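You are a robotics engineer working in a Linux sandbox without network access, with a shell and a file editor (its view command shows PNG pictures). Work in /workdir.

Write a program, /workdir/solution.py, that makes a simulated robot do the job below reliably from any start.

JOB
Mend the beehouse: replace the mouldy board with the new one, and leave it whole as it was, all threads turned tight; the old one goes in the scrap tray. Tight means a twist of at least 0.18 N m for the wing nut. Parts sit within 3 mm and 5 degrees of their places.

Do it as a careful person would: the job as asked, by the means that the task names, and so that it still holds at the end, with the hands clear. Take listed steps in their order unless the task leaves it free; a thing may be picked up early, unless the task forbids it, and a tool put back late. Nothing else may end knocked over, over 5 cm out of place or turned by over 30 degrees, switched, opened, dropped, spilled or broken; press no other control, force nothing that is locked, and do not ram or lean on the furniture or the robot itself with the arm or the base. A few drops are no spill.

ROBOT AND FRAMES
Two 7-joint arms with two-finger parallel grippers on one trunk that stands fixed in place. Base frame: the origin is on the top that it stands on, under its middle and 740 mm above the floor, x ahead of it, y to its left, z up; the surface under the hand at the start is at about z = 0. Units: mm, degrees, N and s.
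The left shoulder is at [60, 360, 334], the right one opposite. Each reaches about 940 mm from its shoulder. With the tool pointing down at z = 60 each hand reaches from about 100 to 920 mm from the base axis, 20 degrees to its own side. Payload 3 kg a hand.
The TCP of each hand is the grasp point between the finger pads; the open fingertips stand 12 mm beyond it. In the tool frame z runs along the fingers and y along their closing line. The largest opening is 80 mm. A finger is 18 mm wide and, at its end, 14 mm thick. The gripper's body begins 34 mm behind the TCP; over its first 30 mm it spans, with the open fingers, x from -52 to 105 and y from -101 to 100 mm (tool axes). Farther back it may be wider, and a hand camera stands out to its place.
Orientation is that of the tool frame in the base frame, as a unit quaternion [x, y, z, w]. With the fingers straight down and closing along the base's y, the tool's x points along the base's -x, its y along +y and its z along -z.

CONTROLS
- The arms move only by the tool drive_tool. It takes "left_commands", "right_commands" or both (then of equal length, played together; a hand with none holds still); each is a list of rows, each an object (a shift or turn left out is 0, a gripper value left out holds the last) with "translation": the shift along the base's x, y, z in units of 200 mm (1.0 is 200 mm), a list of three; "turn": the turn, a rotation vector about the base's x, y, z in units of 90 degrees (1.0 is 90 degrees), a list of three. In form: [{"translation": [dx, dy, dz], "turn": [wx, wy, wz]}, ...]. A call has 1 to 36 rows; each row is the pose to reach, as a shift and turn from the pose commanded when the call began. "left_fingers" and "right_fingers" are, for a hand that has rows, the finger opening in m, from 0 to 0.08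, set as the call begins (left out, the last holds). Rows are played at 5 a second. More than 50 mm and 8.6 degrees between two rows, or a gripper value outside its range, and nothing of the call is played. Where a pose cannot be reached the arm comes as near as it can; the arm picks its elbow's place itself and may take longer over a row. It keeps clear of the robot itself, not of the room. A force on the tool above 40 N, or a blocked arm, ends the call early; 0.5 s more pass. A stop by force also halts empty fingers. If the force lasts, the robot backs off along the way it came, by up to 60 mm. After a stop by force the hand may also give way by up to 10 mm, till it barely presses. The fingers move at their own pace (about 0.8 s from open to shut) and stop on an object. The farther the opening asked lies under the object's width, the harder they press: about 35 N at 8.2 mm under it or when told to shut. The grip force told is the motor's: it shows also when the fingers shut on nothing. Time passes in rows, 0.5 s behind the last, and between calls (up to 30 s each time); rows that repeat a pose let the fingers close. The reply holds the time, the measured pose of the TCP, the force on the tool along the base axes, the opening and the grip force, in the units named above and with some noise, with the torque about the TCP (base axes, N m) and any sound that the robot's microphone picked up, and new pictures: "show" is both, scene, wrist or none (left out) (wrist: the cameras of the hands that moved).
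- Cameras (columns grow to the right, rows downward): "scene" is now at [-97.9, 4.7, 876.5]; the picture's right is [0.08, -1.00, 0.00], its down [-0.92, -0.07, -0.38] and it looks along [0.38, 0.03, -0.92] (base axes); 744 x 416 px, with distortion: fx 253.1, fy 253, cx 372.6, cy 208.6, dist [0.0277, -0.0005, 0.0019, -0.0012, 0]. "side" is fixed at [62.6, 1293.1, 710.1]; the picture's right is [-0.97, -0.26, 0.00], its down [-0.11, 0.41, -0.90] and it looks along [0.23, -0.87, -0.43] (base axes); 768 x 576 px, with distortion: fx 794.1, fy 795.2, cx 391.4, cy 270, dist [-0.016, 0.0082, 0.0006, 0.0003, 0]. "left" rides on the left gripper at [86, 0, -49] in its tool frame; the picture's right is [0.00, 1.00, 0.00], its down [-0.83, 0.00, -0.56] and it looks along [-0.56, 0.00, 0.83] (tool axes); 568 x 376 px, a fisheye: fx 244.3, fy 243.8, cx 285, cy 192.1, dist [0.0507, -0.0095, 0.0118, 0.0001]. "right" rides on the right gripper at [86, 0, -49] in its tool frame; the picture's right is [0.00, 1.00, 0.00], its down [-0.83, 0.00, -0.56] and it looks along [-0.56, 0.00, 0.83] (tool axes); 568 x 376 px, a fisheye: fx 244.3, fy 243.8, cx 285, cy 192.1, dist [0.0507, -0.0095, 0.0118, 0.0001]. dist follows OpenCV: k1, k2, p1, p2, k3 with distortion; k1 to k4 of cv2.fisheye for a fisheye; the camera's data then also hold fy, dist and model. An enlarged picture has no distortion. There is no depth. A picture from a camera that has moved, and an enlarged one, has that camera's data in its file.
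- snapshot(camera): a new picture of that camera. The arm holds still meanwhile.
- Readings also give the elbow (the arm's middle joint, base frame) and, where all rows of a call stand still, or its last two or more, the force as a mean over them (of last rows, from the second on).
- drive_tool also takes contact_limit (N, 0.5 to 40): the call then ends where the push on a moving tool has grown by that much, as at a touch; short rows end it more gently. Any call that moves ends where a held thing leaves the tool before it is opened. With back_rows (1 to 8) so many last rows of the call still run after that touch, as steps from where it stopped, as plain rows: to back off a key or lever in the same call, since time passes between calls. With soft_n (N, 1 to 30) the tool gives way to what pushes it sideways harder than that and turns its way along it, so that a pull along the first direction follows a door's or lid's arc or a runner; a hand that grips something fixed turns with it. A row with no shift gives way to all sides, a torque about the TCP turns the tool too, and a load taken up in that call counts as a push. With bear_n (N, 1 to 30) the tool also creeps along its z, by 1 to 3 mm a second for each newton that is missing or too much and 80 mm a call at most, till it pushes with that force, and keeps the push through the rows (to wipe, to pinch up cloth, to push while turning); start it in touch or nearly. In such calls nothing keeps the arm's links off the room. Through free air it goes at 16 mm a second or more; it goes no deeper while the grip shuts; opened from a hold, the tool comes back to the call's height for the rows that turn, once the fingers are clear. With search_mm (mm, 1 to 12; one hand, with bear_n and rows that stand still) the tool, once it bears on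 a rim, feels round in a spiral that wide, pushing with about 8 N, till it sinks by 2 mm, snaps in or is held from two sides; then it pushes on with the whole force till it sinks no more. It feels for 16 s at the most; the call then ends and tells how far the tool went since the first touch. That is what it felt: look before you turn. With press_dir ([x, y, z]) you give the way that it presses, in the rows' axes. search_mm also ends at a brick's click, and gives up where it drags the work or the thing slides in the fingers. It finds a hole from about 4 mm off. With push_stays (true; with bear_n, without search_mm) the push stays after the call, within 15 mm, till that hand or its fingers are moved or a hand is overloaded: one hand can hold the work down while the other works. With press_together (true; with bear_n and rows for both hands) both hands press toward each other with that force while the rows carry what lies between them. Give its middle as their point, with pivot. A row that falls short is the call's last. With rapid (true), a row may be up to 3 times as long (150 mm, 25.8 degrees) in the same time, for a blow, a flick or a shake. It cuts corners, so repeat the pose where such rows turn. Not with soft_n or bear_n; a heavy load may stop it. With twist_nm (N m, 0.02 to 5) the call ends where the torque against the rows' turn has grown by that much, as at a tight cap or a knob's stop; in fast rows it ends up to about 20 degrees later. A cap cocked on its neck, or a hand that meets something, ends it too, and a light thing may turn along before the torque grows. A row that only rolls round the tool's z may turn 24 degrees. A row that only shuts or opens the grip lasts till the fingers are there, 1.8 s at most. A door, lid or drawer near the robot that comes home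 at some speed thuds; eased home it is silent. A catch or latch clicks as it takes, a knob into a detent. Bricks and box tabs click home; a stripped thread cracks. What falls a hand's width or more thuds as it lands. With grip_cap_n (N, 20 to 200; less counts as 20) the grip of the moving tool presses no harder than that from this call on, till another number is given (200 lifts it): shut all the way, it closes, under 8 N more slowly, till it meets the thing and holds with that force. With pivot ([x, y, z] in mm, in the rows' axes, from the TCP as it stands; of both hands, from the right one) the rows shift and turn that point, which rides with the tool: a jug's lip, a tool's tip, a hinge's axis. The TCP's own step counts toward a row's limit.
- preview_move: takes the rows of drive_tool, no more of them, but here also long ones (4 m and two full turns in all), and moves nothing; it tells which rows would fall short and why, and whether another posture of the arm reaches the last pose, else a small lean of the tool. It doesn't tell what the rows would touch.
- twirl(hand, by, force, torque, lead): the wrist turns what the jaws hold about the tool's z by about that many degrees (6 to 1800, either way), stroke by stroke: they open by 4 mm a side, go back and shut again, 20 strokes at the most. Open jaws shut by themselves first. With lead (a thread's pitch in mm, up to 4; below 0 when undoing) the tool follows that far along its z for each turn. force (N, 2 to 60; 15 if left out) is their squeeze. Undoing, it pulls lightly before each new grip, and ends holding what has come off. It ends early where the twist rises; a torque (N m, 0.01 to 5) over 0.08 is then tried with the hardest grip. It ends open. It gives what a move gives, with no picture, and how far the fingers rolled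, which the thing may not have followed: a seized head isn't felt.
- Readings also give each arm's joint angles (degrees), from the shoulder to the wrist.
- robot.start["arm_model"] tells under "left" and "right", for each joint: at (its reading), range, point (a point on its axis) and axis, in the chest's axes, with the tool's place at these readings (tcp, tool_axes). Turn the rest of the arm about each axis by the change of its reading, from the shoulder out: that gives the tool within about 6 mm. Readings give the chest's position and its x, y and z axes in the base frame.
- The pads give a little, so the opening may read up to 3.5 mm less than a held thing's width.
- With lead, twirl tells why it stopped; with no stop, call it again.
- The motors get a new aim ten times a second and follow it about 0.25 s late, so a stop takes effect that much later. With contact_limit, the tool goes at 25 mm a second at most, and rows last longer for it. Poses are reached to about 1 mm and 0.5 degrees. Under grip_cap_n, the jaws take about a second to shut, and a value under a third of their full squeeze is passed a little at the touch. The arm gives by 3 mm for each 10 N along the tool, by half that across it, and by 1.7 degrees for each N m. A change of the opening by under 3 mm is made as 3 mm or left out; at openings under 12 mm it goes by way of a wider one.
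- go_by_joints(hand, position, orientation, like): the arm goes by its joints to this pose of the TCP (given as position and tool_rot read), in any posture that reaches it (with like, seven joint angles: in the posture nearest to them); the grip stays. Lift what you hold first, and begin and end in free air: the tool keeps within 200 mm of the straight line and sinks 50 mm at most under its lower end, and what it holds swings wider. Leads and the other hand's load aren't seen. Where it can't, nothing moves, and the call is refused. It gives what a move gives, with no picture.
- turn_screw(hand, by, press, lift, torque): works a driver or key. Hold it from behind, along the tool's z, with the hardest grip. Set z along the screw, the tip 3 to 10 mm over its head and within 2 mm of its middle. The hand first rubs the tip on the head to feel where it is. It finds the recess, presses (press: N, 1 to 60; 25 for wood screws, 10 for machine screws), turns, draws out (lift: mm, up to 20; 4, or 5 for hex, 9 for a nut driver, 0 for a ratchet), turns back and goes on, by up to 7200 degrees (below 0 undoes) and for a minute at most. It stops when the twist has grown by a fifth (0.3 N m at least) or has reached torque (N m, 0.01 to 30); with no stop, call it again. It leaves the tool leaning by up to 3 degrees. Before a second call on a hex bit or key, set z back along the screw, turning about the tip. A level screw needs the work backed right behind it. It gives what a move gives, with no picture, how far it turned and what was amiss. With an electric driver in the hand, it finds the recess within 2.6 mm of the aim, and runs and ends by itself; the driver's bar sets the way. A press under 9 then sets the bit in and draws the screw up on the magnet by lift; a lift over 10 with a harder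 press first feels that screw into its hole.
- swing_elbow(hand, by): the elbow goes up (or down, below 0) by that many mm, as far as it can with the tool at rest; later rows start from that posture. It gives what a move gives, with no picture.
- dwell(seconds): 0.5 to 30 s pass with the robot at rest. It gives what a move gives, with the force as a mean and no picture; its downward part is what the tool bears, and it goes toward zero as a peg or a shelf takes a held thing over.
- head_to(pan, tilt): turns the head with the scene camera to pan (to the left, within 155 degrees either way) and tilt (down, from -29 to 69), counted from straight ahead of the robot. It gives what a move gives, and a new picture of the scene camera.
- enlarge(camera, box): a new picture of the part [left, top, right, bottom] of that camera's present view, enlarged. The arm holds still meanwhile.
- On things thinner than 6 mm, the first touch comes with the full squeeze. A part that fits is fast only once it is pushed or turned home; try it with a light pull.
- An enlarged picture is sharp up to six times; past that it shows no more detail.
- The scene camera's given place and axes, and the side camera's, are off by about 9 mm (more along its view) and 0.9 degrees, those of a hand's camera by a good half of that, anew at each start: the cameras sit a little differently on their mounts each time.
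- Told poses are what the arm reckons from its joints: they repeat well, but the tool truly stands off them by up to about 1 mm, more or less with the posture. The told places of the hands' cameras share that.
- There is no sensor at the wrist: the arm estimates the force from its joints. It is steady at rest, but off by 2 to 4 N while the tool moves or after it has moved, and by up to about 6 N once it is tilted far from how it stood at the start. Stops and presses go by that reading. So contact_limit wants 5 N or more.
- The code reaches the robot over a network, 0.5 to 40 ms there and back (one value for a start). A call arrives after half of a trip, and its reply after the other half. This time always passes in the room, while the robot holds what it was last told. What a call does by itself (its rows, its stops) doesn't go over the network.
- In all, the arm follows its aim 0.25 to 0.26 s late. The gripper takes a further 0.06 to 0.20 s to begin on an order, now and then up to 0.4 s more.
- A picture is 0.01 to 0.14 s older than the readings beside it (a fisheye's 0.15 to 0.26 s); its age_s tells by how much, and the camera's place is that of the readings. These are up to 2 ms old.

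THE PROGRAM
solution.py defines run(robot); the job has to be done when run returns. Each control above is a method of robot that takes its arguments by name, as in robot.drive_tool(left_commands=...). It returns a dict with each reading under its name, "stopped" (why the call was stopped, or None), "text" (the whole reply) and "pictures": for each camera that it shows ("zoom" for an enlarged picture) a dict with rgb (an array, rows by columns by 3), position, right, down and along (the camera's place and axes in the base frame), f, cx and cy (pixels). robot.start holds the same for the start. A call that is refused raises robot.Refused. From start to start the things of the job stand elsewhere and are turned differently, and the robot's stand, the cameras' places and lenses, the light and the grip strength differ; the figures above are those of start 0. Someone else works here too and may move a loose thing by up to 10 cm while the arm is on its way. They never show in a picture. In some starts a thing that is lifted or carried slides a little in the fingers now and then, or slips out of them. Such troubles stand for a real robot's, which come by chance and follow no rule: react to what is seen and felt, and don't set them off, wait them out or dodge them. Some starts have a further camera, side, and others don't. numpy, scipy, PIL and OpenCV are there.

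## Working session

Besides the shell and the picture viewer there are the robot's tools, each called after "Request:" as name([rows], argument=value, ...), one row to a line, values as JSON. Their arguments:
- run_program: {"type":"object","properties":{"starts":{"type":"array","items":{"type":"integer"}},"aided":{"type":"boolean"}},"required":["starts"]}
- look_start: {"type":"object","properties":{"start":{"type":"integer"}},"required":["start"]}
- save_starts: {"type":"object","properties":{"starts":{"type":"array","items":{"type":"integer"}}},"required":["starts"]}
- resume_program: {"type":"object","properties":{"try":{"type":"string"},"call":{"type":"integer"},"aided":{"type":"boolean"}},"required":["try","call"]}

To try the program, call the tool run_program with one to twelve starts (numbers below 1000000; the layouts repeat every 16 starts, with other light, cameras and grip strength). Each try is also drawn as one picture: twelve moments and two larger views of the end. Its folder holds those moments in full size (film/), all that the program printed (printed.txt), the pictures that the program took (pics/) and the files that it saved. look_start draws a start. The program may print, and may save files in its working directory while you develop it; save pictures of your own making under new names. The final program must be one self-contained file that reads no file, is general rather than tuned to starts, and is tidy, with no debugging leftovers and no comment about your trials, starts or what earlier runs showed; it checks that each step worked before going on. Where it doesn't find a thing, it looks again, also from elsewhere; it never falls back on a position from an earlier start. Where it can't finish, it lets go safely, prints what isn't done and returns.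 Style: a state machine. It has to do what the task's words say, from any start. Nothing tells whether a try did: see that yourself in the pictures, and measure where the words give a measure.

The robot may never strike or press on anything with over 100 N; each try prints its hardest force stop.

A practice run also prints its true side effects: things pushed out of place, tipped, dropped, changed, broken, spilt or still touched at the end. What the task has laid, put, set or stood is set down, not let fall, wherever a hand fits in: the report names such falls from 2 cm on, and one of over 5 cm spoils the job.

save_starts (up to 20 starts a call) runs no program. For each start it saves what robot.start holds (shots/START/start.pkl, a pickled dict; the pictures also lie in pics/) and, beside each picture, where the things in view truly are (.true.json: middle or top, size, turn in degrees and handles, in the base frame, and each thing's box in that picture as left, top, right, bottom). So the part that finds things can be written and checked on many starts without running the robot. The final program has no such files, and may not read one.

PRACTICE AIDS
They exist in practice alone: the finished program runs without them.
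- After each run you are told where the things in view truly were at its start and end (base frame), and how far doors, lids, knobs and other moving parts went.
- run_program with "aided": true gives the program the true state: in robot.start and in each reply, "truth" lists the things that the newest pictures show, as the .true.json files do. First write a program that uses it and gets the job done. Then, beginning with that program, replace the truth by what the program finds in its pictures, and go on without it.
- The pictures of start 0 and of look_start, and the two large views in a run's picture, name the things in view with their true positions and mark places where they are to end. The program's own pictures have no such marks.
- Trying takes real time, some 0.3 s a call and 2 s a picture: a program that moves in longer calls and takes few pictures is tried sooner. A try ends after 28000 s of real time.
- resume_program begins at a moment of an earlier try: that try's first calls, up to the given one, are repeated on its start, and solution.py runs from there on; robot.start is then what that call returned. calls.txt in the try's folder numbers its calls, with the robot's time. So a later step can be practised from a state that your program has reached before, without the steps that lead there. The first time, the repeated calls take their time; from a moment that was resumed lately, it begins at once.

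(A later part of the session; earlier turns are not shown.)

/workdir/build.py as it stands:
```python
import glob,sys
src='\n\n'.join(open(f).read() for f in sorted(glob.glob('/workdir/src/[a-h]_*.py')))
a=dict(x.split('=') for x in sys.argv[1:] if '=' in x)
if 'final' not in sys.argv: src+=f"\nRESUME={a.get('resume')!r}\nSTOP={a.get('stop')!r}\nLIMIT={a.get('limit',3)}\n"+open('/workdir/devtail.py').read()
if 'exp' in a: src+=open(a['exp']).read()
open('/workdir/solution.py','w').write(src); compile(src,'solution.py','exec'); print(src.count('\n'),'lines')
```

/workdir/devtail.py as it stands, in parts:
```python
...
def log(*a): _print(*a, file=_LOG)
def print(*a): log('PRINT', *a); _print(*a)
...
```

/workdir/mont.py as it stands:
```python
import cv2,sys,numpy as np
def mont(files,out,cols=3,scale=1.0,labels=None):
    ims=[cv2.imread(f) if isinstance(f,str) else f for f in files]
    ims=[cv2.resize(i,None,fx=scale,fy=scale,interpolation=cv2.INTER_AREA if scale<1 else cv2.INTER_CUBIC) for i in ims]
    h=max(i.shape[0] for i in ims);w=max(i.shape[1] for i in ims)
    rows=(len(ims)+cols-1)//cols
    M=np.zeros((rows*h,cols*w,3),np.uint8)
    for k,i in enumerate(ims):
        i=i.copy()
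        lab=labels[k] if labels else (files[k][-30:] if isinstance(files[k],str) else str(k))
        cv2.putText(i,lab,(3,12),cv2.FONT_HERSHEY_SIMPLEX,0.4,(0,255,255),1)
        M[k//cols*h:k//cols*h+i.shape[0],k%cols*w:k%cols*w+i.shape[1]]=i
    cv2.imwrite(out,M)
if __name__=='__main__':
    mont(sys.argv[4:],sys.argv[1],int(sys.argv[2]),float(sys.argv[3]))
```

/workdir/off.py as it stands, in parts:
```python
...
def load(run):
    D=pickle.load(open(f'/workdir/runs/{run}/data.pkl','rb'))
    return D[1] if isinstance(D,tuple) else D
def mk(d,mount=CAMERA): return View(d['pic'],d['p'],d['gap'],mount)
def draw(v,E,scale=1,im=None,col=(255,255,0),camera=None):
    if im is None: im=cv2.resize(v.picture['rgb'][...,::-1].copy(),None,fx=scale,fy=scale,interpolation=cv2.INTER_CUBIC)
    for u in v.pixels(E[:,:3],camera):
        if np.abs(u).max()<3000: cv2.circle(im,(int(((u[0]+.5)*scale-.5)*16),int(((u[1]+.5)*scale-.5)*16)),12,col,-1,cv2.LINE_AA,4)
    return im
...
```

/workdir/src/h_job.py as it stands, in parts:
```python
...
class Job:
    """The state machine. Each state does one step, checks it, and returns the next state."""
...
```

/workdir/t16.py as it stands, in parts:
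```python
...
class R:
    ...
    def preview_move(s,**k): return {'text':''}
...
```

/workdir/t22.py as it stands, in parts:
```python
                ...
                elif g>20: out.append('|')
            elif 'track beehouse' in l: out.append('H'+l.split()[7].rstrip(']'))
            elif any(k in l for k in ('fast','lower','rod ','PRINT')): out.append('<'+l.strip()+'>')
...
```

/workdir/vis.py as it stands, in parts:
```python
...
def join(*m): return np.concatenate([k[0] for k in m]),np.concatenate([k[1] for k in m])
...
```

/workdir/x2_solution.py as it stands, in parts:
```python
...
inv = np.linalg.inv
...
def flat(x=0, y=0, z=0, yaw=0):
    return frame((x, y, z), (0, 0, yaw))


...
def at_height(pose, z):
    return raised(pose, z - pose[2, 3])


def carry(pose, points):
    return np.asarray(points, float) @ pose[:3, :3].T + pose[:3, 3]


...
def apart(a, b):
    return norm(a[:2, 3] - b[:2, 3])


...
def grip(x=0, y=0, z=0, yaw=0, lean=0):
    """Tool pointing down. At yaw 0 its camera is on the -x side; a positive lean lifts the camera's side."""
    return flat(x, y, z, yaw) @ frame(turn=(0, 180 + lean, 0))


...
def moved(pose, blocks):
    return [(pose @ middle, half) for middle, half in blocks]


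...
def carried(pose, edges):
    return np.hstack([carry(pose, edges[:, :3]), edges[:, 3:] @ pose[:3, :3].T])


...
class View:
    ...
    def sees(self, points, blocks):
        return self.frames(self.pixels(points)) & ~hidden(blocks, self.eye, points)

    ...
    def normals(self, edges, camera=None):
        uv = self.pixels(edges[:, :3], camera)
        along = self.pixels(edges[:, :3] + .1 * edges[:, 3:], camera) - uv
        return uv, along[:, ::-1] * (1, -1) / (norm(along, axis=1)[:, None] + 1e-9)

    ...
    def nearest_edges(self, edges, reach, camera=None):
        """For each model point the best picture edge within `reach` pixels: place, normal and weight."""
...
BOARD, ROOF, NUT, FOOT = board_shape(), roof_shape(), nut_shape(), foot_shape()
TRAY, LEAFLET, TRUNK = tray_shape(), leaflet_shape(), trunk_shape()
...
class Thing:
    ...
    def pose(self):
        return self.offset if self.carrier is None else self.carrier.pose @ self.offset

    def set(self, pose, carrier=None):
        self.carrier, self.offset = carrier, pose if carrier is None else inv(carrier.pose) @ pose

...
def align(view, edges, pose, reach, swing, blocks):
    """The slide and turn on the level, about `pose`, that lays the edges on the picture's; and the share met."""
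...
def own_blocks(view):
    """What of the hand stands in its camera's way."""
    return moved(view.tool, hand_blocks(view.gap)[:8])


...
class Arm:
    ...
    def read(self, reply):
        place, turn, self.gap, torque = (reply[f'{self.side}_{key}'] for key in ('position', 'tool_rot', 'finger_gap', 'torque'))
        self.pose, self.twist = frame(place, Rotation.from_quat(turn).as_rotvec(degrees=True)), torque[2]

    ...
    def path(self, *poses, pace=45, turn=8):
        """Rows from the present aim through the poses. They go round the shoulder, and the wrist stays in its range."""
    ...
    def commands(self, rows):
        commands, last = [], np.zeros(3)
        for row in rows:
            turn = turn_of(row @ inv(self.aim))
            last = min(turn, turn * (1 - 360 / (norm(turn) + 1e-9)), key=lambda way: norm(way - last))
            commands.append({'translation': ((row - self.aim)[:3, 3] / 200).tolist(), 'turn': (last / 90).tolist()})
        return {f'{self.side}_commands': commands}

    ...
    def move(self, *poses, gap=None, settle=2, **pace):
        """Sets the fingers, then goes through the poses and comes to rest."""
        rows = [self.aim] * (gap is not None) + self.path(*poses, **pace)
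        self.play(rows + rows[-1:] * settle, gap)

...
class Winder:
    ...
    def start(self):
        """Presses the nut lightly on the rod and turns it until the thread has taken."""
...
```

```bash
cd /workdir && cat > x3.py <<'E'

def run(robot):
    J = Job(robot); h = J.hands; R, L = h.right, h.left
    L.move(L.rest); R.move(grip(260, 0, 400)); R.move(grip(260, 60, 300))
    def test(tag):
        o = robot.dwell(seconds=.5); log(tag, o['t'], o['left_joint angles'], o['left_elbow'], o['left_position'])
        for x, y in ((190, 170), (222, 170), (240, 220), (203, 227), (160, 210), (267, 360), (215, 290), (150, 140)):
            s = ''
            for yaw in (0, 45, 90, 135, 180, -145, -45):
                g = grip(x, y, 20, yaw)
                rows = R.path(at_height(g, 235), pace=150, turn=25); n = len(rows)
                rows += [at_height(g, z) for z in (200, 160, 110, 60, 20)]
                t = robot.preview_move(**R.commands(rows))['text']
                if 'fall short' not in t: s += ' ok      '; continue
                bad = [int(k) - n for k in t.split('row ')[1].split(' (')[0].split(',')]
                s += ' ' + ('A' if 'other arm' in t else 'B' if 'body' in t else 'R') + ('+' if 'another posture' in t else '-') + ''.join(str(k) if k in bad else '.' for k in range(6))
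            log('  ', x, y, s)
    test('A')
    for tag, yaw, r, like in (('P1', 55, 560, [55, 0, -110, 90, 0, 90, 0]), ('P3', 85, 500, [50, -35, -120, 90, -20, 100, 0]), ('back', 55, 500, [-55, 0, 0, 90, 0, 90, 0]), ('P2', 55, 560, [-125, 0, 70, 90, 0, 90, 0]), ('P4', 75, 600, [-125, 25, 60, 90, 0, 90, 0])):
        p = flat(60, 360, 0, yaw) @ grip(r, 0, 520)
        try:
            o = robot.go_by_joints(hand='left', position=p[:3, 3].tolist(), orientation=Rotation.from_matrix(p[:3, :3]).as_quat().tolist(), like=like)
            robot.snapshot(camera='scene')
        except Exception as e:
            log(tag, 'refused', e); continue
        test(tag)
E
python build.py exp=x3.py
```

```text
1529 lines
```

Request:
run_program(starts=[1], aided=true)

```text
start 1: the program ran to its end; ended at 40 s after 355 calls; force stops 0; side effects: none; picture: runs/020_start1/film.png
truly, at the start (base frame, mm): blue nest board middle [235.0, 170.0, 30.0], turned -90.0 degrees; white nest board middle [235.0, 170.0, 46.0], turned -90.0 degrees; red nest board middle [235.0, 170.0, 62.0], turned -90.0 degrees; new board middle [359.0, 345.0, 8.0], turned 76.0 degrees; green nest board middle [235.0, 170.0, 94.0], turned -90.0 degrees; orange nest board middle [235.0, 170.0, 110.0], turned -90.0 degrees; nest roof middle [235.0, 170.0, 133.0], turned -90.0 degrees; wing nut middle [190.0, 170.0, 158.0], turned -90.0 degrees; wing nut middle [280.0, 170.0, 158.0], turned -90.0 degrees; mouldy board middle [235.0, 170.0, 78.0], turned -90.0 degrees; scrap tray top [295.0, -125.0, 4.0], turned -122.0 degrees; leaflet middle [583.0, 154.0, 133.0], turned -90.0 degrees
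truly, at the end (base frame, mm): blue nest board middle [235.0, 170.0, 30.0], turned -90.0 degrees; white nest board middle [235.0, 170.0, 46.0], turned -90.0 degrees; red nest board middle [235.0, 170.0, 62.0], turned -90.0 degrees; new board middle [359.0, 345.0, 8.0], turned 76.0 degrees; green nest board middle [235.0, 170.0, 94.0], turned -90.0 degrees; orange nest board middle [235.0, 170.0, 110.0], turned -90.0 degrees; nest roof middle [235.0, 170.0, 133.0], turned -90.0 degrees; wing nut middle [190.0, 170.0, 158.0], turned -90.0 degrees; wing nut middle [280.0, 170.0, 158.0], turned -90.0 degrees; mouldy board middle [235.0, 170.0, 78.0], turned -90.0 degrees; scrap tray top [295.0, -125.0, 4.0], turned -122.0 degrees; slate foot middle [235.0, 170.0, 81.0], turned -90.0 degrees; scrap tray middle [295.0, -125.0, 14.0], turned -122.0 degrees; leaflet middle [583.0, 154.0, 133.0], turned -90.0 degrees
```

```bash
cd /workdir && grep -v preview runs/020_start1/log.txt | cut -c1-200; ls runs/020_start1/pics
```

```text
A 7.3 [-25.3, -35.8, -14.3, 119.1, -8.4, 95.8, -37.9] [-56.9, 327.1, 637.0] [300.4, 619.9, 549.6]
   190 170  ok       A+012345 ok       ok       ok       A+0123.. A+0.....
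   222 170  ok       ok       ok       ok       ok       ok       ok      
   240 220  ok       ok       ok       ok       ok       ok       ok      
   203 227  A+0..... A-012345 A+012345 ok       ok       A-012345 A-012345
   160 210  A-012345 A-012345 A+012345 A+012345 A-012345 A-012345 A-012345
   267 360  A-.12345 A+.12345 A+.12345 A+.12345 A+..2345 A+..2345 A-012345
   215 290  A-012345 A-0..345 A-012345 A+01.... ok       A-.12345 A-012345
   150 140  ok       A+012... ok       ok       A+012... A+0..... ok      
P1 14.2 [53.1, -3.2, -105.9, 89.6, -3.1, 89.7, 2.1] [98.9, 440.0, 648.0] [381.4, 818.4, 520.0]
   190 170  ok       ok       ok       ok       ok       ok       ok      
   222 170  ok       ok       ok       ok       ok       ok       ok      
   240 220  ok       ok       ok       ok       ok       ok       ok      
   203 227  ok       B-...345 ok       ok       ok       B-...345 B-....45
   160 210  B-...345 B-...345 ok       ok       B-...345 B-...345 B-....45
   267 360  A-012345 A+012... A+012345 ok       ok       A+.12345 A+012345
   215 290  B-....45 A-012345 B-...345 ok       A+.12345 A-012345 A-012345
   150 140  ok       ok       ok       ok       ok       ok       ok      
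P3 19.8 [2.4, -36.4, -62.7, 100.4, -32.1, 97.0, 25.8] [-94.1, 439.9, 611.1] [103.5, 858.2, 520.5]
   190 170  ok       ok       ok       ok       ok       ok       ok      
   222 170  ok       ok       ok       ok       ok       ok       ok      
   240 220  ok       ok       ok       ok       ok       ok       ok      
   203 227  ok       B-...345 ok       ok       ok       B-...345 B-....45
   160 210  A-0..345 A-012345 A+012... ok       B-...345 A-012345 A-01..45
   267 360  B-....45 ok       ok       ok       ok       ok       A+..2345
   215 290  A-0...45 B-...345 A-012345 ok       ok       B-...345 A-.12345
   150 140  ok       ok       ok       ok       ok       ok       ok      
back 26.0 [-56.6, -10.3, 1.4, 102.6, 0.3, 87.6, -0.2] [75.1, 378.9, 660.2] [346.8, 769.3, 520.0]
   190 170  ok       A+0..... ok       ok       A+012... A+0..... ok      
   222 170  ok       ok       ok       ok       ok       ok       ok      
   240 220  ok       A+012345 ok       ok       ok       A+012345 A+0.....
   203 227  A+01.... A-012345 A+01.... A+.12345 A+012345 A-012345 A-012.45
   160 210  A-012345 A-012345 A+012345 A+012345 A-012345 A-012345 A-012345
   267 360  A-012345 A+012345 A+012345 A+012345 A+012345 A+012345 A-012345
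   215 290  A-012345 A-012345 A-012345 A+012345 A+012345 A-012345 A-012345
   150 140  ok       ok       ok       ok       ok       ok       ok      
P2 32.1 [-119.3, 2.2, 65.7, 89.7, -1.9, 89.4, 1.5] [102.7, 436.9, 649.0] [381.4, 819.2, 519.8]
   190 170  ok       ok       ok       ok       ok       ok       ok      
   222 170  ok       ok       ok       ok       ok       ok       ok      
   240 220  ok       ok       ok       ok       ok       ok       ok      
   203 227  ok       B-...345 ok       ok       ok       B-...345 B-....45
   160 210  B-...345 B-...345 ok       ok       B-...345 B-...345 A-..2345
   267 360  A-0...45 A+01.... A+01234. ok       ok       A+012345 A+012345
   215 290  B-....45 A-012345 B-...345 ok       A+012345 A-012345 A-0...45
   150 140  ok       ok       ok       ok       ok       ok       ok      
P4 37.5 [-119.4, 13.8, 52.6, 78.9, -10.8, 92.6, 6.8] [56.1, 499.9, 628.9] [216.6, 939.8, 519.8]
   190 170  ok       ok       ok       ok       ok       ok       ok      
   222 170  ok       ok       ok       ok       ok       ok       ok      
   240 220  ok       ok       ok       ok       ok       ok       ok      
   203 227  ok       B-...345 ok       ok       ok       B-...345 B-....45
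   160 210  B-...345 B-...345 ok       ok       B-...345 B-...345 A-..2345
   267 360  A-0...45 A+0..... A+0123.. ok       ok       A+0123.. A+0.2345
   215 290  B-....45 A-012345 B-...345 ok       A+012345 A-012345 A-0...45
   150 140  ok       ok       ok       ok       ok       ok       ok      
000_left.json
000_left.png
000_right.json
000_right.png
000_scene.json
000_scene.png
000_side.json
000_side.png
064_scene.json
064_scene.png
124_scene.json
124_scene.png
184_scene.json
184_scene.png
244_scene.json
244_scene.png
304_scene.json
304_scene.png
```

```bash
cd /workdir && python - <<'E'
import cv2,numpy as np,pickle
ims=[]
for n in range(16):
    s=pickle.load(open(f'shots/{n}/start.pkl','rb'))
    ims.append(cv2.resize(s['pictures']['scene']['rgb'][...,::-1],(446,250)))
cv2.imwrite('v/a.png',np.vstack([np.hstack(ims[i:i+4]) for i in range(0,16,4)]))
E
```

```text
(no output)
```

View /workdir/v/a.png

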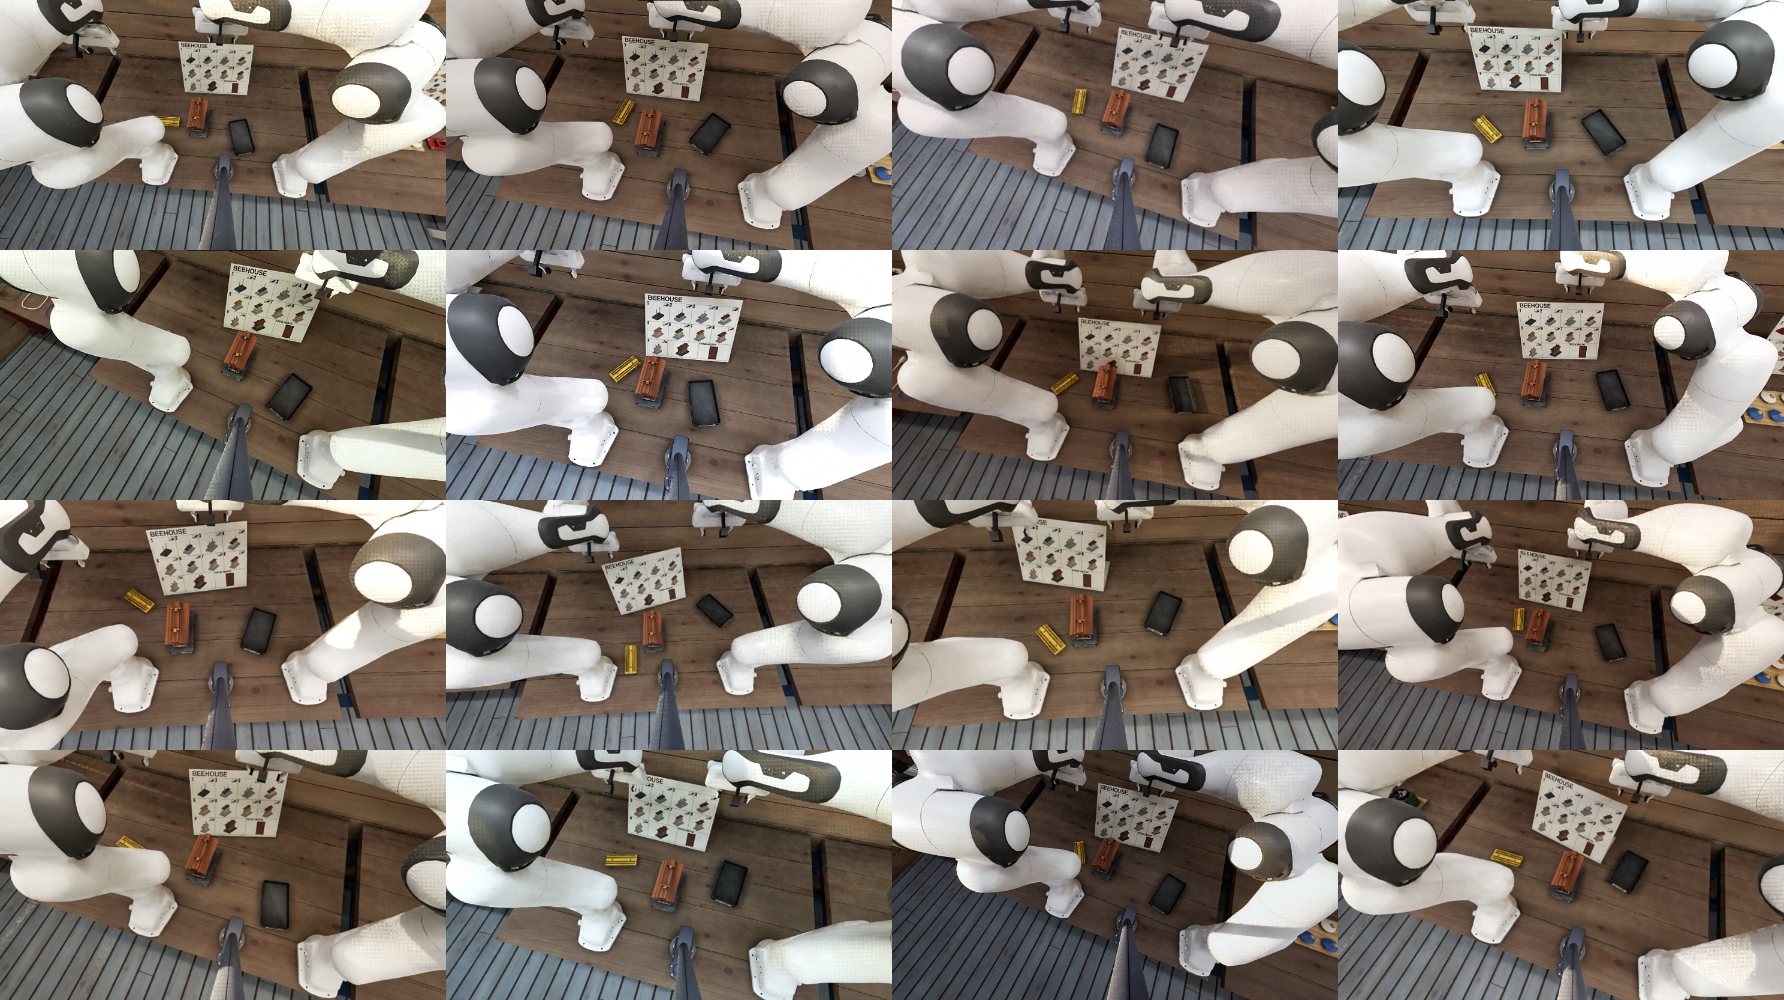

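```bash
cd /workdir && cat > t23.py <<'E'
from off import *
import re
sh=lambda n:NUT if 'nut' in n else ROOF if n=='roof' else FOOT if n=='beehouse' else TRAY if 'tray' in n else BOARD if 'board' in n else LEAFLET if 'leaf' in n else TRUNK
def groups(view,edges,pose,blocks):
    edges=edges[view.sees(edges[:,:3],blocks)]
    if len(edges)<25: return None
    uv,n=view.normals(edges); f,n,w=view.nearest_edges(edges,2)
    met=(np.abs(((uv-f)*n).sum(1))<.8)&(w>.25)
    al=np.abs(edges[:,3:]@pose[:3,0])>.7
    return met[al].mean() if al.sum() else -1,al.sum(),met[~al].mean() if (~al).sum() else -1,(~al).sum()
for run in sys.argv[1:]:
    D=load(run); L=open(f'runs/{run}/log.txt').read().split('\n'); k=None; done=set()
    for l in L:
        m=re.match(r'   look (\d+)',l)
        if m: k=int(m[1])
        m=re.match(r'   track (.*) (True|False) (\S+) \[(\S+) (\S+) (\S+) (\S+)\] (.*)',l)
        if m and 'nut' not in m[1] and 'leaf' not in m[1]:
            d=D[k]; v=mk(d,d['mount']); name=m[1]; pose=flat(*map(float,m.group(4,5,6,7)))
            if name=='beehouse' and d['gap']<20 and v.tool[2,3]<170 and k%5: continue
            W=dict(d['world']); 
            if name=='beehouse' and name not in W: continue
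            def model(p):
                w=dict(W); parts=[name]
                if name=='beehouse':
                    st=[n for n in w if sh(n) in(BOARD,ROOF,NUT) and apart(w[n],W[name])<(50 if 'nut' in n else 5) and w[n][2,3]<(160 if 'nut' in n else 130)]
                    for n in st: w[n]=p@inv(W[name])@W[n]
                    parts+=[max([n for n in st if 'nut' not in n],key=lambda n:w[n][2,3])]
                w[name]=p
                return np.vstack([carried(w[n],sh(n).edges(carry(inv(w[n]),v.eye))) for n in parts]),own_blocks(v)+[b for n in w for b in moved(w[n],sh(n).blocks)]
            e,b=model(pose); g=groups(v,e,pose,b)
            if g is None: continue
            s=f'{run[4:]} {k} {name} {m[2]} {m[3]} {m[8][:24]} | {g[0]:.2f}/{g[1]} {g[2]:.2f}/{g[3]} |'
            for dx in(-45,-18,18,45):
                p=pose@flat(dx); e,b=model(p); shift,share=align(v,e,p,8,6,b); e,b2=model(shift@p); g=groups(v,e,p,b)
                s+=f' {share:.2f}:{g[2]:.2f}' if g else ' --'
            print(s)
E
time python t23.py 019_start11 019_start9 019_start6 > t23.txt; cat t23.txt | cut -c1-150
```

```text
start11 1 scrap tray True 0.9 err[1.6 2.1 10.0 -0.6] t | 1.00/72 0.67/36 | 0.58:0.03 0.84:0.56 0.88:0.64 0.58:0.03
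start11 1 new board True 0.91 err[0.5 2.5 0.0 0.1] til | 0.76/181 0.88/78 | 0.51:0.49 0.68:0.71 0.66:0.55 0.55:0.47
start11 2 beehouse True 0.81 err[-0.1 0.3 -70.0 0.1]  | 0.85/163 0.76/80 | 0.63:0.22 0.63:0.26 0.63:0.29 0.48:0.17
start11 4 new board True 0.87 err[0.2 -0.1 0.0 -0.2] t | 0.88/166 0.83/78 | 0.45:0.08 0.64:0.22 0.59:0.31 0.43:0.06
start11 7 new board True 0.82 err[0.4 -0.1 0.0 0.2] ti | 0.83/166 0.74/78 | 0.50:0.10 0.65:0.31 0.68:0.61 0.44:0.12
start11 18 beehouse True 0.86 err[0.3 0.2 -70.0 0.4] t | 0.82/152 0.93/99 | 0.49:0.05 0.57:0.12 0.49:0.17 0.39:0.12
start11 21 roof True 0.89 err[0.2 0.4 -0.0 0.1] ti | 0.86/140 0.94/72 | 0.56:0.14 0.59:0.03 0.55:0.24 0.50:0.22
start11 22 beehouse True 0.91 err[0.3 0.0 -70.0 0.4] t | 0.94/228 0.88/160 | 0.54:0.38 0.54:0.26 0.56:0.17 0.48:0.25
start11 23 beehouse True 0.88 err[0.2 0.1 -70.0 0.3] t | 0.91/192 0.86/155 | 0.50:0.16 0.54:0.27 0.64:0.40 0.51:0.31
start11 26 board 6 True 0.7 err[0.9 -0.2 0.0 0.1] ti | 0.86/166 0.35/78 | 0.51:0.19 0.62:0.42 0.61:0.28 0.51:0.23
start11 27 beehouse True 0.93 err[0.3 -0.5 -70.0 0.4]  | 0.95/226 0.88/160 | 0.52:0.29 0.36:0.30 0.59:0.40 0.44:0.25
start11 28 beehouse True 0.8 err[0.3 0.0 -70.0 0.3] t | 0.85/176 0.76/139 | 0.53:0.21 0.56:0.34 0.67:0.38 0.50:0.33
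start11 31 board 5 True 0.73 err[0.3 -0.5 0.0 0.1] ti | 0.88/166 0.35/78 | 0.52:0.18 0.61:0.40 0.68:0.40 0.53:0.21
start11 32 beehouse True 0.82 err[0.4 0.1 -70.0 0.4] t | 0.85/226 0.75/160 | 0.51:0.34 0.54:0.32 0.53:0.25 0.46:0.33
start11 33 beehouse True 0.67 err[0.5 -0.1 -70.0 0.2]  | 0.73/230 0.61/114 | 0.58:0.40 0.61:0.37 0.68:0.38 0.58:0.35
start11 35 scrap tray True 0.76 err[1.5 -0.2 10.0 -0.3]  | 0.60/40 1.00/18 | 0.53:-1.00 0.64:-1.00 0.45:0.22 --
start11 36 board 4 True 0.64 err[0.6 -0.6 0.0 0.6] ti | 0.75/166 0.32/78 | 0.49:0.41 0.57:0.38 0.62:0.36 0.59:0.35
start11 37 beehouse True 0.93 err[0.5 0.2 -70.0 0.4] t | 0.95/256 0.89/160 | 0.50:0.25 0.65:0.41 0.55:0.18 0.46:0.22
start11 38 new board True 0.8 err[0.7 0.3 0.0 0.2] til | 0.84/166 0.69/78 | 0.55:0.21 0.68:0.38 0.60:0.32 0.52:0.15
start11 40 beehouse True 0.91 err[0.1 1.0 -70.0 0.4] t | 0.93/72 0.89/120 | 0.32:0.32 0.32:0.31 0.40:0.49 0.43:0.56
start11 42 beehouse True 0.71 err[-0.6 1.2 -70.0 0.1]  | 0.73/229 0.66/114 | 0.41:0.26 0.50:0.16 0.61:0.44 0.52:0.25
start11 43 board 5 True 0.79 err[0.3 -0.4 0.0 0.1] ti | 0.94/166 0.42/78 | 0.54:0.12 0.64:0.36 0.69:0.41 0.50:0.17
start11 45 beehouse True 0.69 err[0.9 1.0 -70.0 0.5] t | 0.69/70 0.71/79 | 0.32:0.27 0.39:0.48 0.45:0.40 0.31:0.29
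start11 47 beehouse True 0.66 err[1.1 1.0 -70.0 0.5] t | 0.84/176 0.46/138 | 0.59:0.37 0.55:0.31 0.57:0.31 0.51:0.24
start11 48 board 6 True 0.79 err[0.9 -0.1 0.0 0.1] ti | 0.96/166 0.38/78 | 0.57:0.18 0.68:0.36 0.66:0.26 0.55:0.24
start11 50 beehouse True 0.8 err[0.9 1.4 -70.0 0.8] t | 0.77/87 0.77/98 | 0.29:0.21 0.31:0.24 0.38:0.40 0.33:0.20
start11 52 beehouse True 0.65 err[0.7 0.8 -70.0 0.7] t | 0.77/192 0.47/155 | 0.45:0.21 0.53:0.31 0.55:0.34 0.50:0.39
start11 53 roof True 0.84 err[0.1 0.4 -0.0 0.0] ti | 0.83/140 0.89/72 | 0.50:0.12 0.56:0.08 0.51:0.10 0.48:0.20
start11 55 beehouse True 0.76 err[1.3 1.2 -70.0 0.1] t | 0.92/71 0.61/64 | 0.43:0.21 0.55:0.36 0.63:0.46 0.50:0.27
start11 57 beehouse True 0.82 err[1.5 0.9 -70.0 0.1] t | 0.84/152 0.76/90 | 0.54:0.17 0.58:0.17 0.46:0.09 0.40:0.10
start11 60 beehouse True 0.8 err[1.4 1.2 -70.0 0.2] t | 0.79/112 0.77/78 | 0.55:0.29 0.61:0.40 0.46:0.22 0.50:0.35
start11 65 beehouse True 0.62 err[1.6 0.0 -70.0 0.2] t | 0.64/109 0.68/41 | 0.34:0.14 0.39:0.11 0.50:0.14 0.47:0.12
start11 70 beehouse True 0.75 err[0.4 -0.1 -70.0 -0.4] | 0.87/98 0.47/30 | 0.55:0.26 0.56:0.11 0.77:0.20 0.63:0.12
start11 78 beehouse True 0.8 err[0.5 -0.7 -70.0 0.1]  | 0.83/117 0.68/41 | 0.53:0.09 0.58:0.04 0.61:0.04 0.59:0.04
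start11 85 beehouse True 0.64 err[0.6 -0.8 -70.0 -0.7] | 0.71/120 0.48/56 | 0.43:0.22 0.55:0.30 0.44:0.21 0.33:0.22
start11 88 beehouse True 0.87 err[0.2 0.0 -70.0 0.0] t | 0.93/164 0.79/78 | 0.58:0.14 0.69:0.31 0.64:0.28 0.53:0.16
start11 89 beehouse True 0.85 err[0.9 0.2 -70.0 -0.0]  | 0.83/130 0.86/70 | 0.60:0.15 0.70:0.17 0.46:0.08 0.38:0.09
start11 91 beehouse True 0.82 err[0.4 -0.1 -70.0 -0.3] | 0.84/167 0.83/81 | 0.59:0.23 0.61:0.23 0.61:0.30 0.45:0.08
start11 92 beehouse True 0.79 err[1.1 0.1 -70.0 -0.3]  | 0.85/130 0.70/69 | 0.65:0.14 0.72:0.16 0.46:0.17 0.43:0.17
start11 94 beehouse True 0.81 err[0.7 -0.1 -70.0 -0.2] | 0.86/166 0.70/81 | 0.62:0.33 0.65:0.34 0.63:0.34 0.47:0.15
start11 95 beehouse True 0.84 err[1.5 -0.1 -70.0 -0.2] | 0.80/130 0.78/69 | 0.66:0.17 0.70:0.14 0.45:0.12 0.36:0.08
start11 97 board 4 True 0.98 err[1.4 -0.2 0.0 0.6] ti | 0.99/166 0.96/72 | 0.67:0.42 0.75:0.60 0.79:0.50 0.68:0.34
start9 1 scrap tray True 0.89 err[0.9 -0.2 10.0 -0.2]  | 1.00/72 0.69/36 | 0.58:0.00 0.92:0.72 0.87:0.67 0.67:0.17
start9 1 new board True 0.6 err[9.3 -2.1 0.0 -179.8] | 0.79/119 0.38/50 | 0.50:0.24 0.87:0.84 0.57:0.54 0.43:0.11
start9 2 beehouse True 0.83 err[0.2 -0.8 -70.0 0.0]  | 0.87/163 0.73/79 | 0.58:0.11 0.62:0.25 0.59:0.28 0.49:0.15
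start9 13 beehouse True 0.89 err[-0.2 -0.2 -70.0 -0.2 | 0.86/154 0.94/111 | 0.52:0.14 0.50:0.07 0.52:0.20 0.42:0.12
start9 16 roof True 0.86 err[0.1 0.4 0.0 -0.0] ti | 0.85/140 0.88/72 | 0.51:0.14 0.51:0.03 0.50:0.19 0.46:0.20
start9 17 beehouse True 0.87 err[-0.4 -0.4 -70.0 -0.1 | 0.93/229 0.77/160 | 0.55:0.27 0.61:0.34 0.55:0.18 0.51:0.25
start9 18 beehouse True 0.83 err[-0.2 -0.4 -70.0 -0.3 | 0.90/194 0.72/155 | 0.48:0.09 0.52:0.23 0.60:0.34 0.48:0.31
start9 21 board 6 True 0.91 err[0.3 -0.1 0.0 0.2] ti | 0.92/166 0.88/78 | 0.53:0.10 0.59:0.24 0.64:0.22 0.45:0.08
start9 22 beehouse True 0.84 err[-0.3 -0.2 -70.0 -0.3 | 0.93/227 0.74/160 | 0.48:0.19 0.61:0.36 0.56:0.25 0.45:0.23
start9 23 beehouse True 0.72 err[-0.2 -0.1 -70.0 -0.3 | 0.72/239 0.73/150 | 0.45:0.25 0.48:0.35 0.56:0.30 0.48:0.27
start9 26 board 5 True 0.97 err[-0.8 -0.6 0.0 -0.0]  | 0.99/166 0.92/78 | 0.55:0.10 0.68:0.36 0.67:0.23 0.51:0.15
start9 27 beehouse True 0.76 err[0.0 -0.7 -70.0 -0.2] | 0.82/227 0.68/160 | 0.44:0.18 0.53:0.32 0.55:0.42 0.45:0.23
start9 28 beehouse True 0.73 err[-0.7 -0.4 -70.0 -0.4 | 0.79/239 0.63/128 | 0.52:0.23 0.59:0.34 0.64:0.29 0.58:0.31
start9 30 scrap tray True 0.81 err[1.4 0.2 10.0 0.3] ti | 0.74/39 0.94/18 | 0.57:-1.00 0.67:0.00 0.53:0.17 0.57:0.00
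start9 31 board 4 True 0.66 err[0.7 -0.3 0.0 -0.1] t | 0.75/166 0.36/78 | 0.48:0.17 0.59:0.51 0.52:0.13 0.57:0.47
start9 32 beehouse True 0.86 err[-0.0 -0.3 -70.0 -0.1 | 0.91/256 0.78/160 | 0.45:0.16 0.60:0.35 0.53:0.12 0.47:0.31
start9 33 new board True 0.85 err[0.7 -0.4 0.0 0.2] ti | 0.96/181 0.88/78 | 0.56:0.31 0.68:0.36 0.69:0.28 0.58:0.36
start9 34 new board True 0.88 err[0.5 -0.1 0.0 0.3] ti | 0.90/181 0.82/78 | 0.57:0.38 0.68:0.42 0.66:0.27 0.59:0.32
start9 35 new board True 0.76 err[9.2 -0.7 0.0 179.8]  | 0.90/181 0.46/72 | 0.63:0.40 0.91:0.68 0.65:0.12 0.50:0.00
start9 36 new board True 0.7 err[0.0 -0.8 0.0 -0.4] t | 0.86/166 0.78/78 | 0.42:0.10 0.52:0.08 0.55:0.22 0.55:0.11
start6 1 scrap tray True 0.56 err[0.6 5.7 10.0 -0.6] t | 0.62/72 0.50/36 | 0.48:0.25 0.44:0.39 0.85:0.64 0.46:0.11
start6 1 new board True 0.72 err[6.7 -4.3 0.0 -179.1] | 0.75/181 0.67/78 | 0.59:0.46 0.86:0.94 0.70:0.62 0.57:0.31
start6 2 beehouse True 0.77 err[0.1 -0.0 -70.0 -0.0] | 0.79/168 0.73/77 | 0.52:0.13 0.54:0.27 0.58:0.35 0.45:0.13
start6 13 beehouse True 0.83 err[0.2 -0.1 -70.0 0.2]  | 0.80/154 0.87/111 | 0.52:0.12 0.51:0.10 0.49:0.20 0.46:0.23
start6 16 roof True 0.86 err[0.0 0.3 0.0 -0.1] ti | 0.93/140 0.72/72 | 0.55:0.12 0.54:0.08 0.59:0.21 0.50:0.04
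start6 17 beehouse True 0.84 err[-0.0 0.0 -70.0 0.2]  | 0.93/229 0.74/160 | 0.54:0.38 0.59:0.35 0.57:0.25 0.47:0.14
start6 18 beehouse True 0.76 err[0.1 -0.1 -70.0 0.1]  | 0.84/195 0.71/155 | 0.47:0.23 0.54:0.38 0.58:0.34 0.51:0.36
start6 21 board 6 True 0.73 err[0.7 0.3 0.0 -0.2] ti | 0.87/166 0.45/78 | 0.50:0.17 0.53:0.25 0.64:0.32 0.48:0.13
start6 22 beehouse True 0.91 err[0.5 -0.2 -70.0 0.1]  | 0.94/226 0.88/160 | 0.52:0.28 0.61:0.33 0.55:0.23 0.48:0.17
start6 23 beehouse True 0.76 err[0.3 -0.4 -70.0 0.1]  | 0.78/208 0.76/139 | 0.46:0.28 0.51:0.31 0.59:0.35 0.50:0.41
start6 26 board 5 True 0.87 err[0.6 -0.0 0.0 -0.3] t | 0.93/166 0.74/78 | 0.55:0.07 0.75:0.64 0.70:0.35 0.49:0.09
start6 27 beehouse True 0.82 err[0.4 -0.1 -70.0 0.1]  | 0.84/226 0.80/159 | 0.48:0.32 0.52:0.31 0.53:0.27 0.49:0.27
start6 28 beehouse True 0.79 err[0.4 -0.3 -70.0 0.2]  | 0.84/231 0.66/119 | 0.50:0.32 0.60:0.39 0.65:0.36 0.59:0.33
start6 30 scrap tray True 0.79 err[1.8 0.1 10.0 0.1] ti | 0.80/41 1.00/19 | 0.68:-1.00 0.56:0.32 0.61:0.05 0.74:-1.00
start6 31 scrap tray True 0.85 err[1.8 0.1 10.0 -0.1] t | 0.88/40 0.89/19 | 0.59:-1.00 0.74:0.42 0.57:0.05 0.66:-1.00
start6 32 board 4 True 0.57 err[0.3 -0.6 0.0 0.1] ti | 0.67/166 0.37/78 | 0.45:0.40 0.43:0.25 0.48:0.24 0.53:0.44
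start6 33 beehouse True 0.9 err[0.2 -0.3 -70.0 0.2]  | 0.93/255 0.84/160 | 0.49:0.14 0.58:0.25 0.59:0.20 0.48:0.17
start6 34 new board True 0.65 err[-0.2 1.1 0.0 0.0] ti | 0.78/166 0.50/78 | 0.36:0.08 0.50:0.26 0.50:0.09 0.41:0.08
start6 35 new board True 0.72 err[-0.3 0.8 0.0 0.0] ti | 0.86/166 0.46/78 | 0.47:0.18 0.61:0.40 0.56:0.13 0.42:0.06
start6 37 beehouse True 0.85 err[0.2 -0.0 -70.0 0.3]  | 0.87/122 0.81/117 | 0.32:0.17 0.43:0.41 0.40:0.33 0.35:0.23
start6 39 beehouse True 0.59 err[-0.0 0.3 -70.0 0.5]  | 0.63/230 0.56/118 | 0.40:0.25 0.46:0.33 0.46:0.28 0.48:0.39
start6 40 board 5 True 0.64 err[0.6 0.2 0.0 -0.3] ti | 0.71/166 0.45/78 | 0.42:0.14 0.54:0.53 0.55:0.38 0.41:0.15
start6 42 beehouse True 0.74 err[0.6 0.0 -70.0 0.2] t | 0.62/130 0.83/109 | 0.40:0.19 0.55:0.45 0.49:0.37 0.42:0.24
start6 44 beehouse True 0.54 err[1.2 0.2 -70.0 0.5] t | 0.59/208 0.39/144 | 0.38:0.16 0.47:0.33 0.46:0.25 0.43:0.27
start6 45 board 6 True 0.7 err[0.6 0.8 0.0 -0.2] ti | 0.80/166 0.36/78 | 0.43:0.14 0.53:0.22 0.59:0.32 0.53:0.21
start6 47 beehouse True 0.74 err[1.2 0.6 -70.0 0.2] t | 0.72/133 0.74/126 | 0.37:0.16 0.42:0.63 0.51:0.50 0.50:0.31
start6 49 beehouse True 0.55 err[1.6 0.6 -70.0 0.2] t | 0.71/193 0.35/155 | 0.40:0.17 0.49:0.34 0.46:0.19 0.49:0.39
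start6 50 roof True 0.77 err[0.2 0.6 0.0 -0.2] ti | 0.84/140 0.54/72 | 0.53:0.05 0.50:0.06 0.55:0.18 0.46:0.04
start6 52 beehouse True 0.81 err[1.8 0.4 -70.0 -0.4]  | 0.90/81 0.76/105 | 0.41:0.24 0.47:0.30 0.58:0.37 0.42:0.24
start6 54 beehouse True 0.83 err[1.1 0.9 -70.0 -0.0]  | 0.92/85 0.81/108 | 0.41:0.29 0.48:0.26 0.53:0.38 0.41:0.17
start6 56 beehouse True 0.78 err[1.1 0.7 -70.0 0.1] t | 0.75/154 0.83/111 | 0.50:0.27 0.53:0.10 0.50:0.18 0.45:0.19
start6 59 beehouse True 0.7 err[0.9 1.1 -70.0 0.4] t | 0.64/119 0.84/80 | 0.41:0.06 0.53:0.34 0.44:0.26 0.50:0.39
start6 65 beehouse True 0.75 err[1.2 0.3 -70.0 -0.5]  | 0.67/132 0.82/92 | 0.34:0.15 0.45:0.29 0.44:0.33 0.39:0.26
start6 72 beehouse True 0.79 err[0.4 0.9 -70.0 0.5] t | 0.80/123 0.88/43 | 0.54:0.11 0.58:0.11 0.58:0.34 0.53:0.16
start6 80 beehouse False 0.47 err[1.1 1.2 -70.0 0.5] t | 0.62/120 0.47/79 | 0.30:0.14 0.41:0.35 0.36:0.31 0.29:0.19
start6 82 beehouse True 0.8 err[1.0 0.2 -70.0 0.5] t | 0.77/167 0.86/77 | 0.51:0.17 0.58:0.31 0.57:0.42 0.44:0.12
start6 83 beehouse True 0.89 err[1.0 0.4 -70.0 0.4] t | 0.87/128 0.94/83 | 0.60:0.15 0.64:0.17 0.53:0.24 0.45:0.17
start6 85 beehouse True 0.81 err[-0.3 -0.3 -70.0 0.5] | 0.83/166 0.79/78 | 0.54:0.21 0.64:0.31 0.66:0.53 0.50:0.14
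start6 86 board 4 True 0.9 err[1.0 -1.0 0.0 0.1] ti | 0.92/166 0.92/72 | 0.64:0.44 0.82:0.54 0.71:0.30 0.57:0.18
real	1m37.325s
user	1m33.948s
sys	0m3.464s
```

```bash
cd /workdir && cat > t24.py <<'E'
from off import *
import re
def one(run,k,name,pose,box=(120,60,450,376),scale=3):
    d=load(run)[k]; v=mk(d,d['mount']); e=carried(pose,BOARD.edges(carry(inv(pose),v.eye)))
    e=e[v.sees(e[:,:3],own_blocks(v)+moved(pose,BOARD.blocks))]
    uv,n=v.normals(e); f,n,w=v.nearest_edges(e,2); met=(np.abs(((uv-f)*n).sum(1))<.8)&(w>.25)
    im=draw(v,e[met],scale); im=draw(v,e[~met],scale,im,(0,0,255))
    return im[box[1]*scale:box[3]*scale,box[0]*scale:box[2]*scale]
def pose_of(run,k):
    L=open(f'runs/{run}/log.txt').read().split(f'   look {k} ')[1]
    m=re.search(r'track (.*) (True|False) (\S+) \[(\S+) (\S+) (\S+) (\S+)\]',L); return m[1],flat(*map(float,m.group(4,5,6,7)))
cv2.imwrite('v/a.png',np.hstack([one(r,k,*pose_of(r,k)) for r,k in (('019_start11',26),('019_start6',45))]))
E
python t24.py
```

```text
(no output)
```

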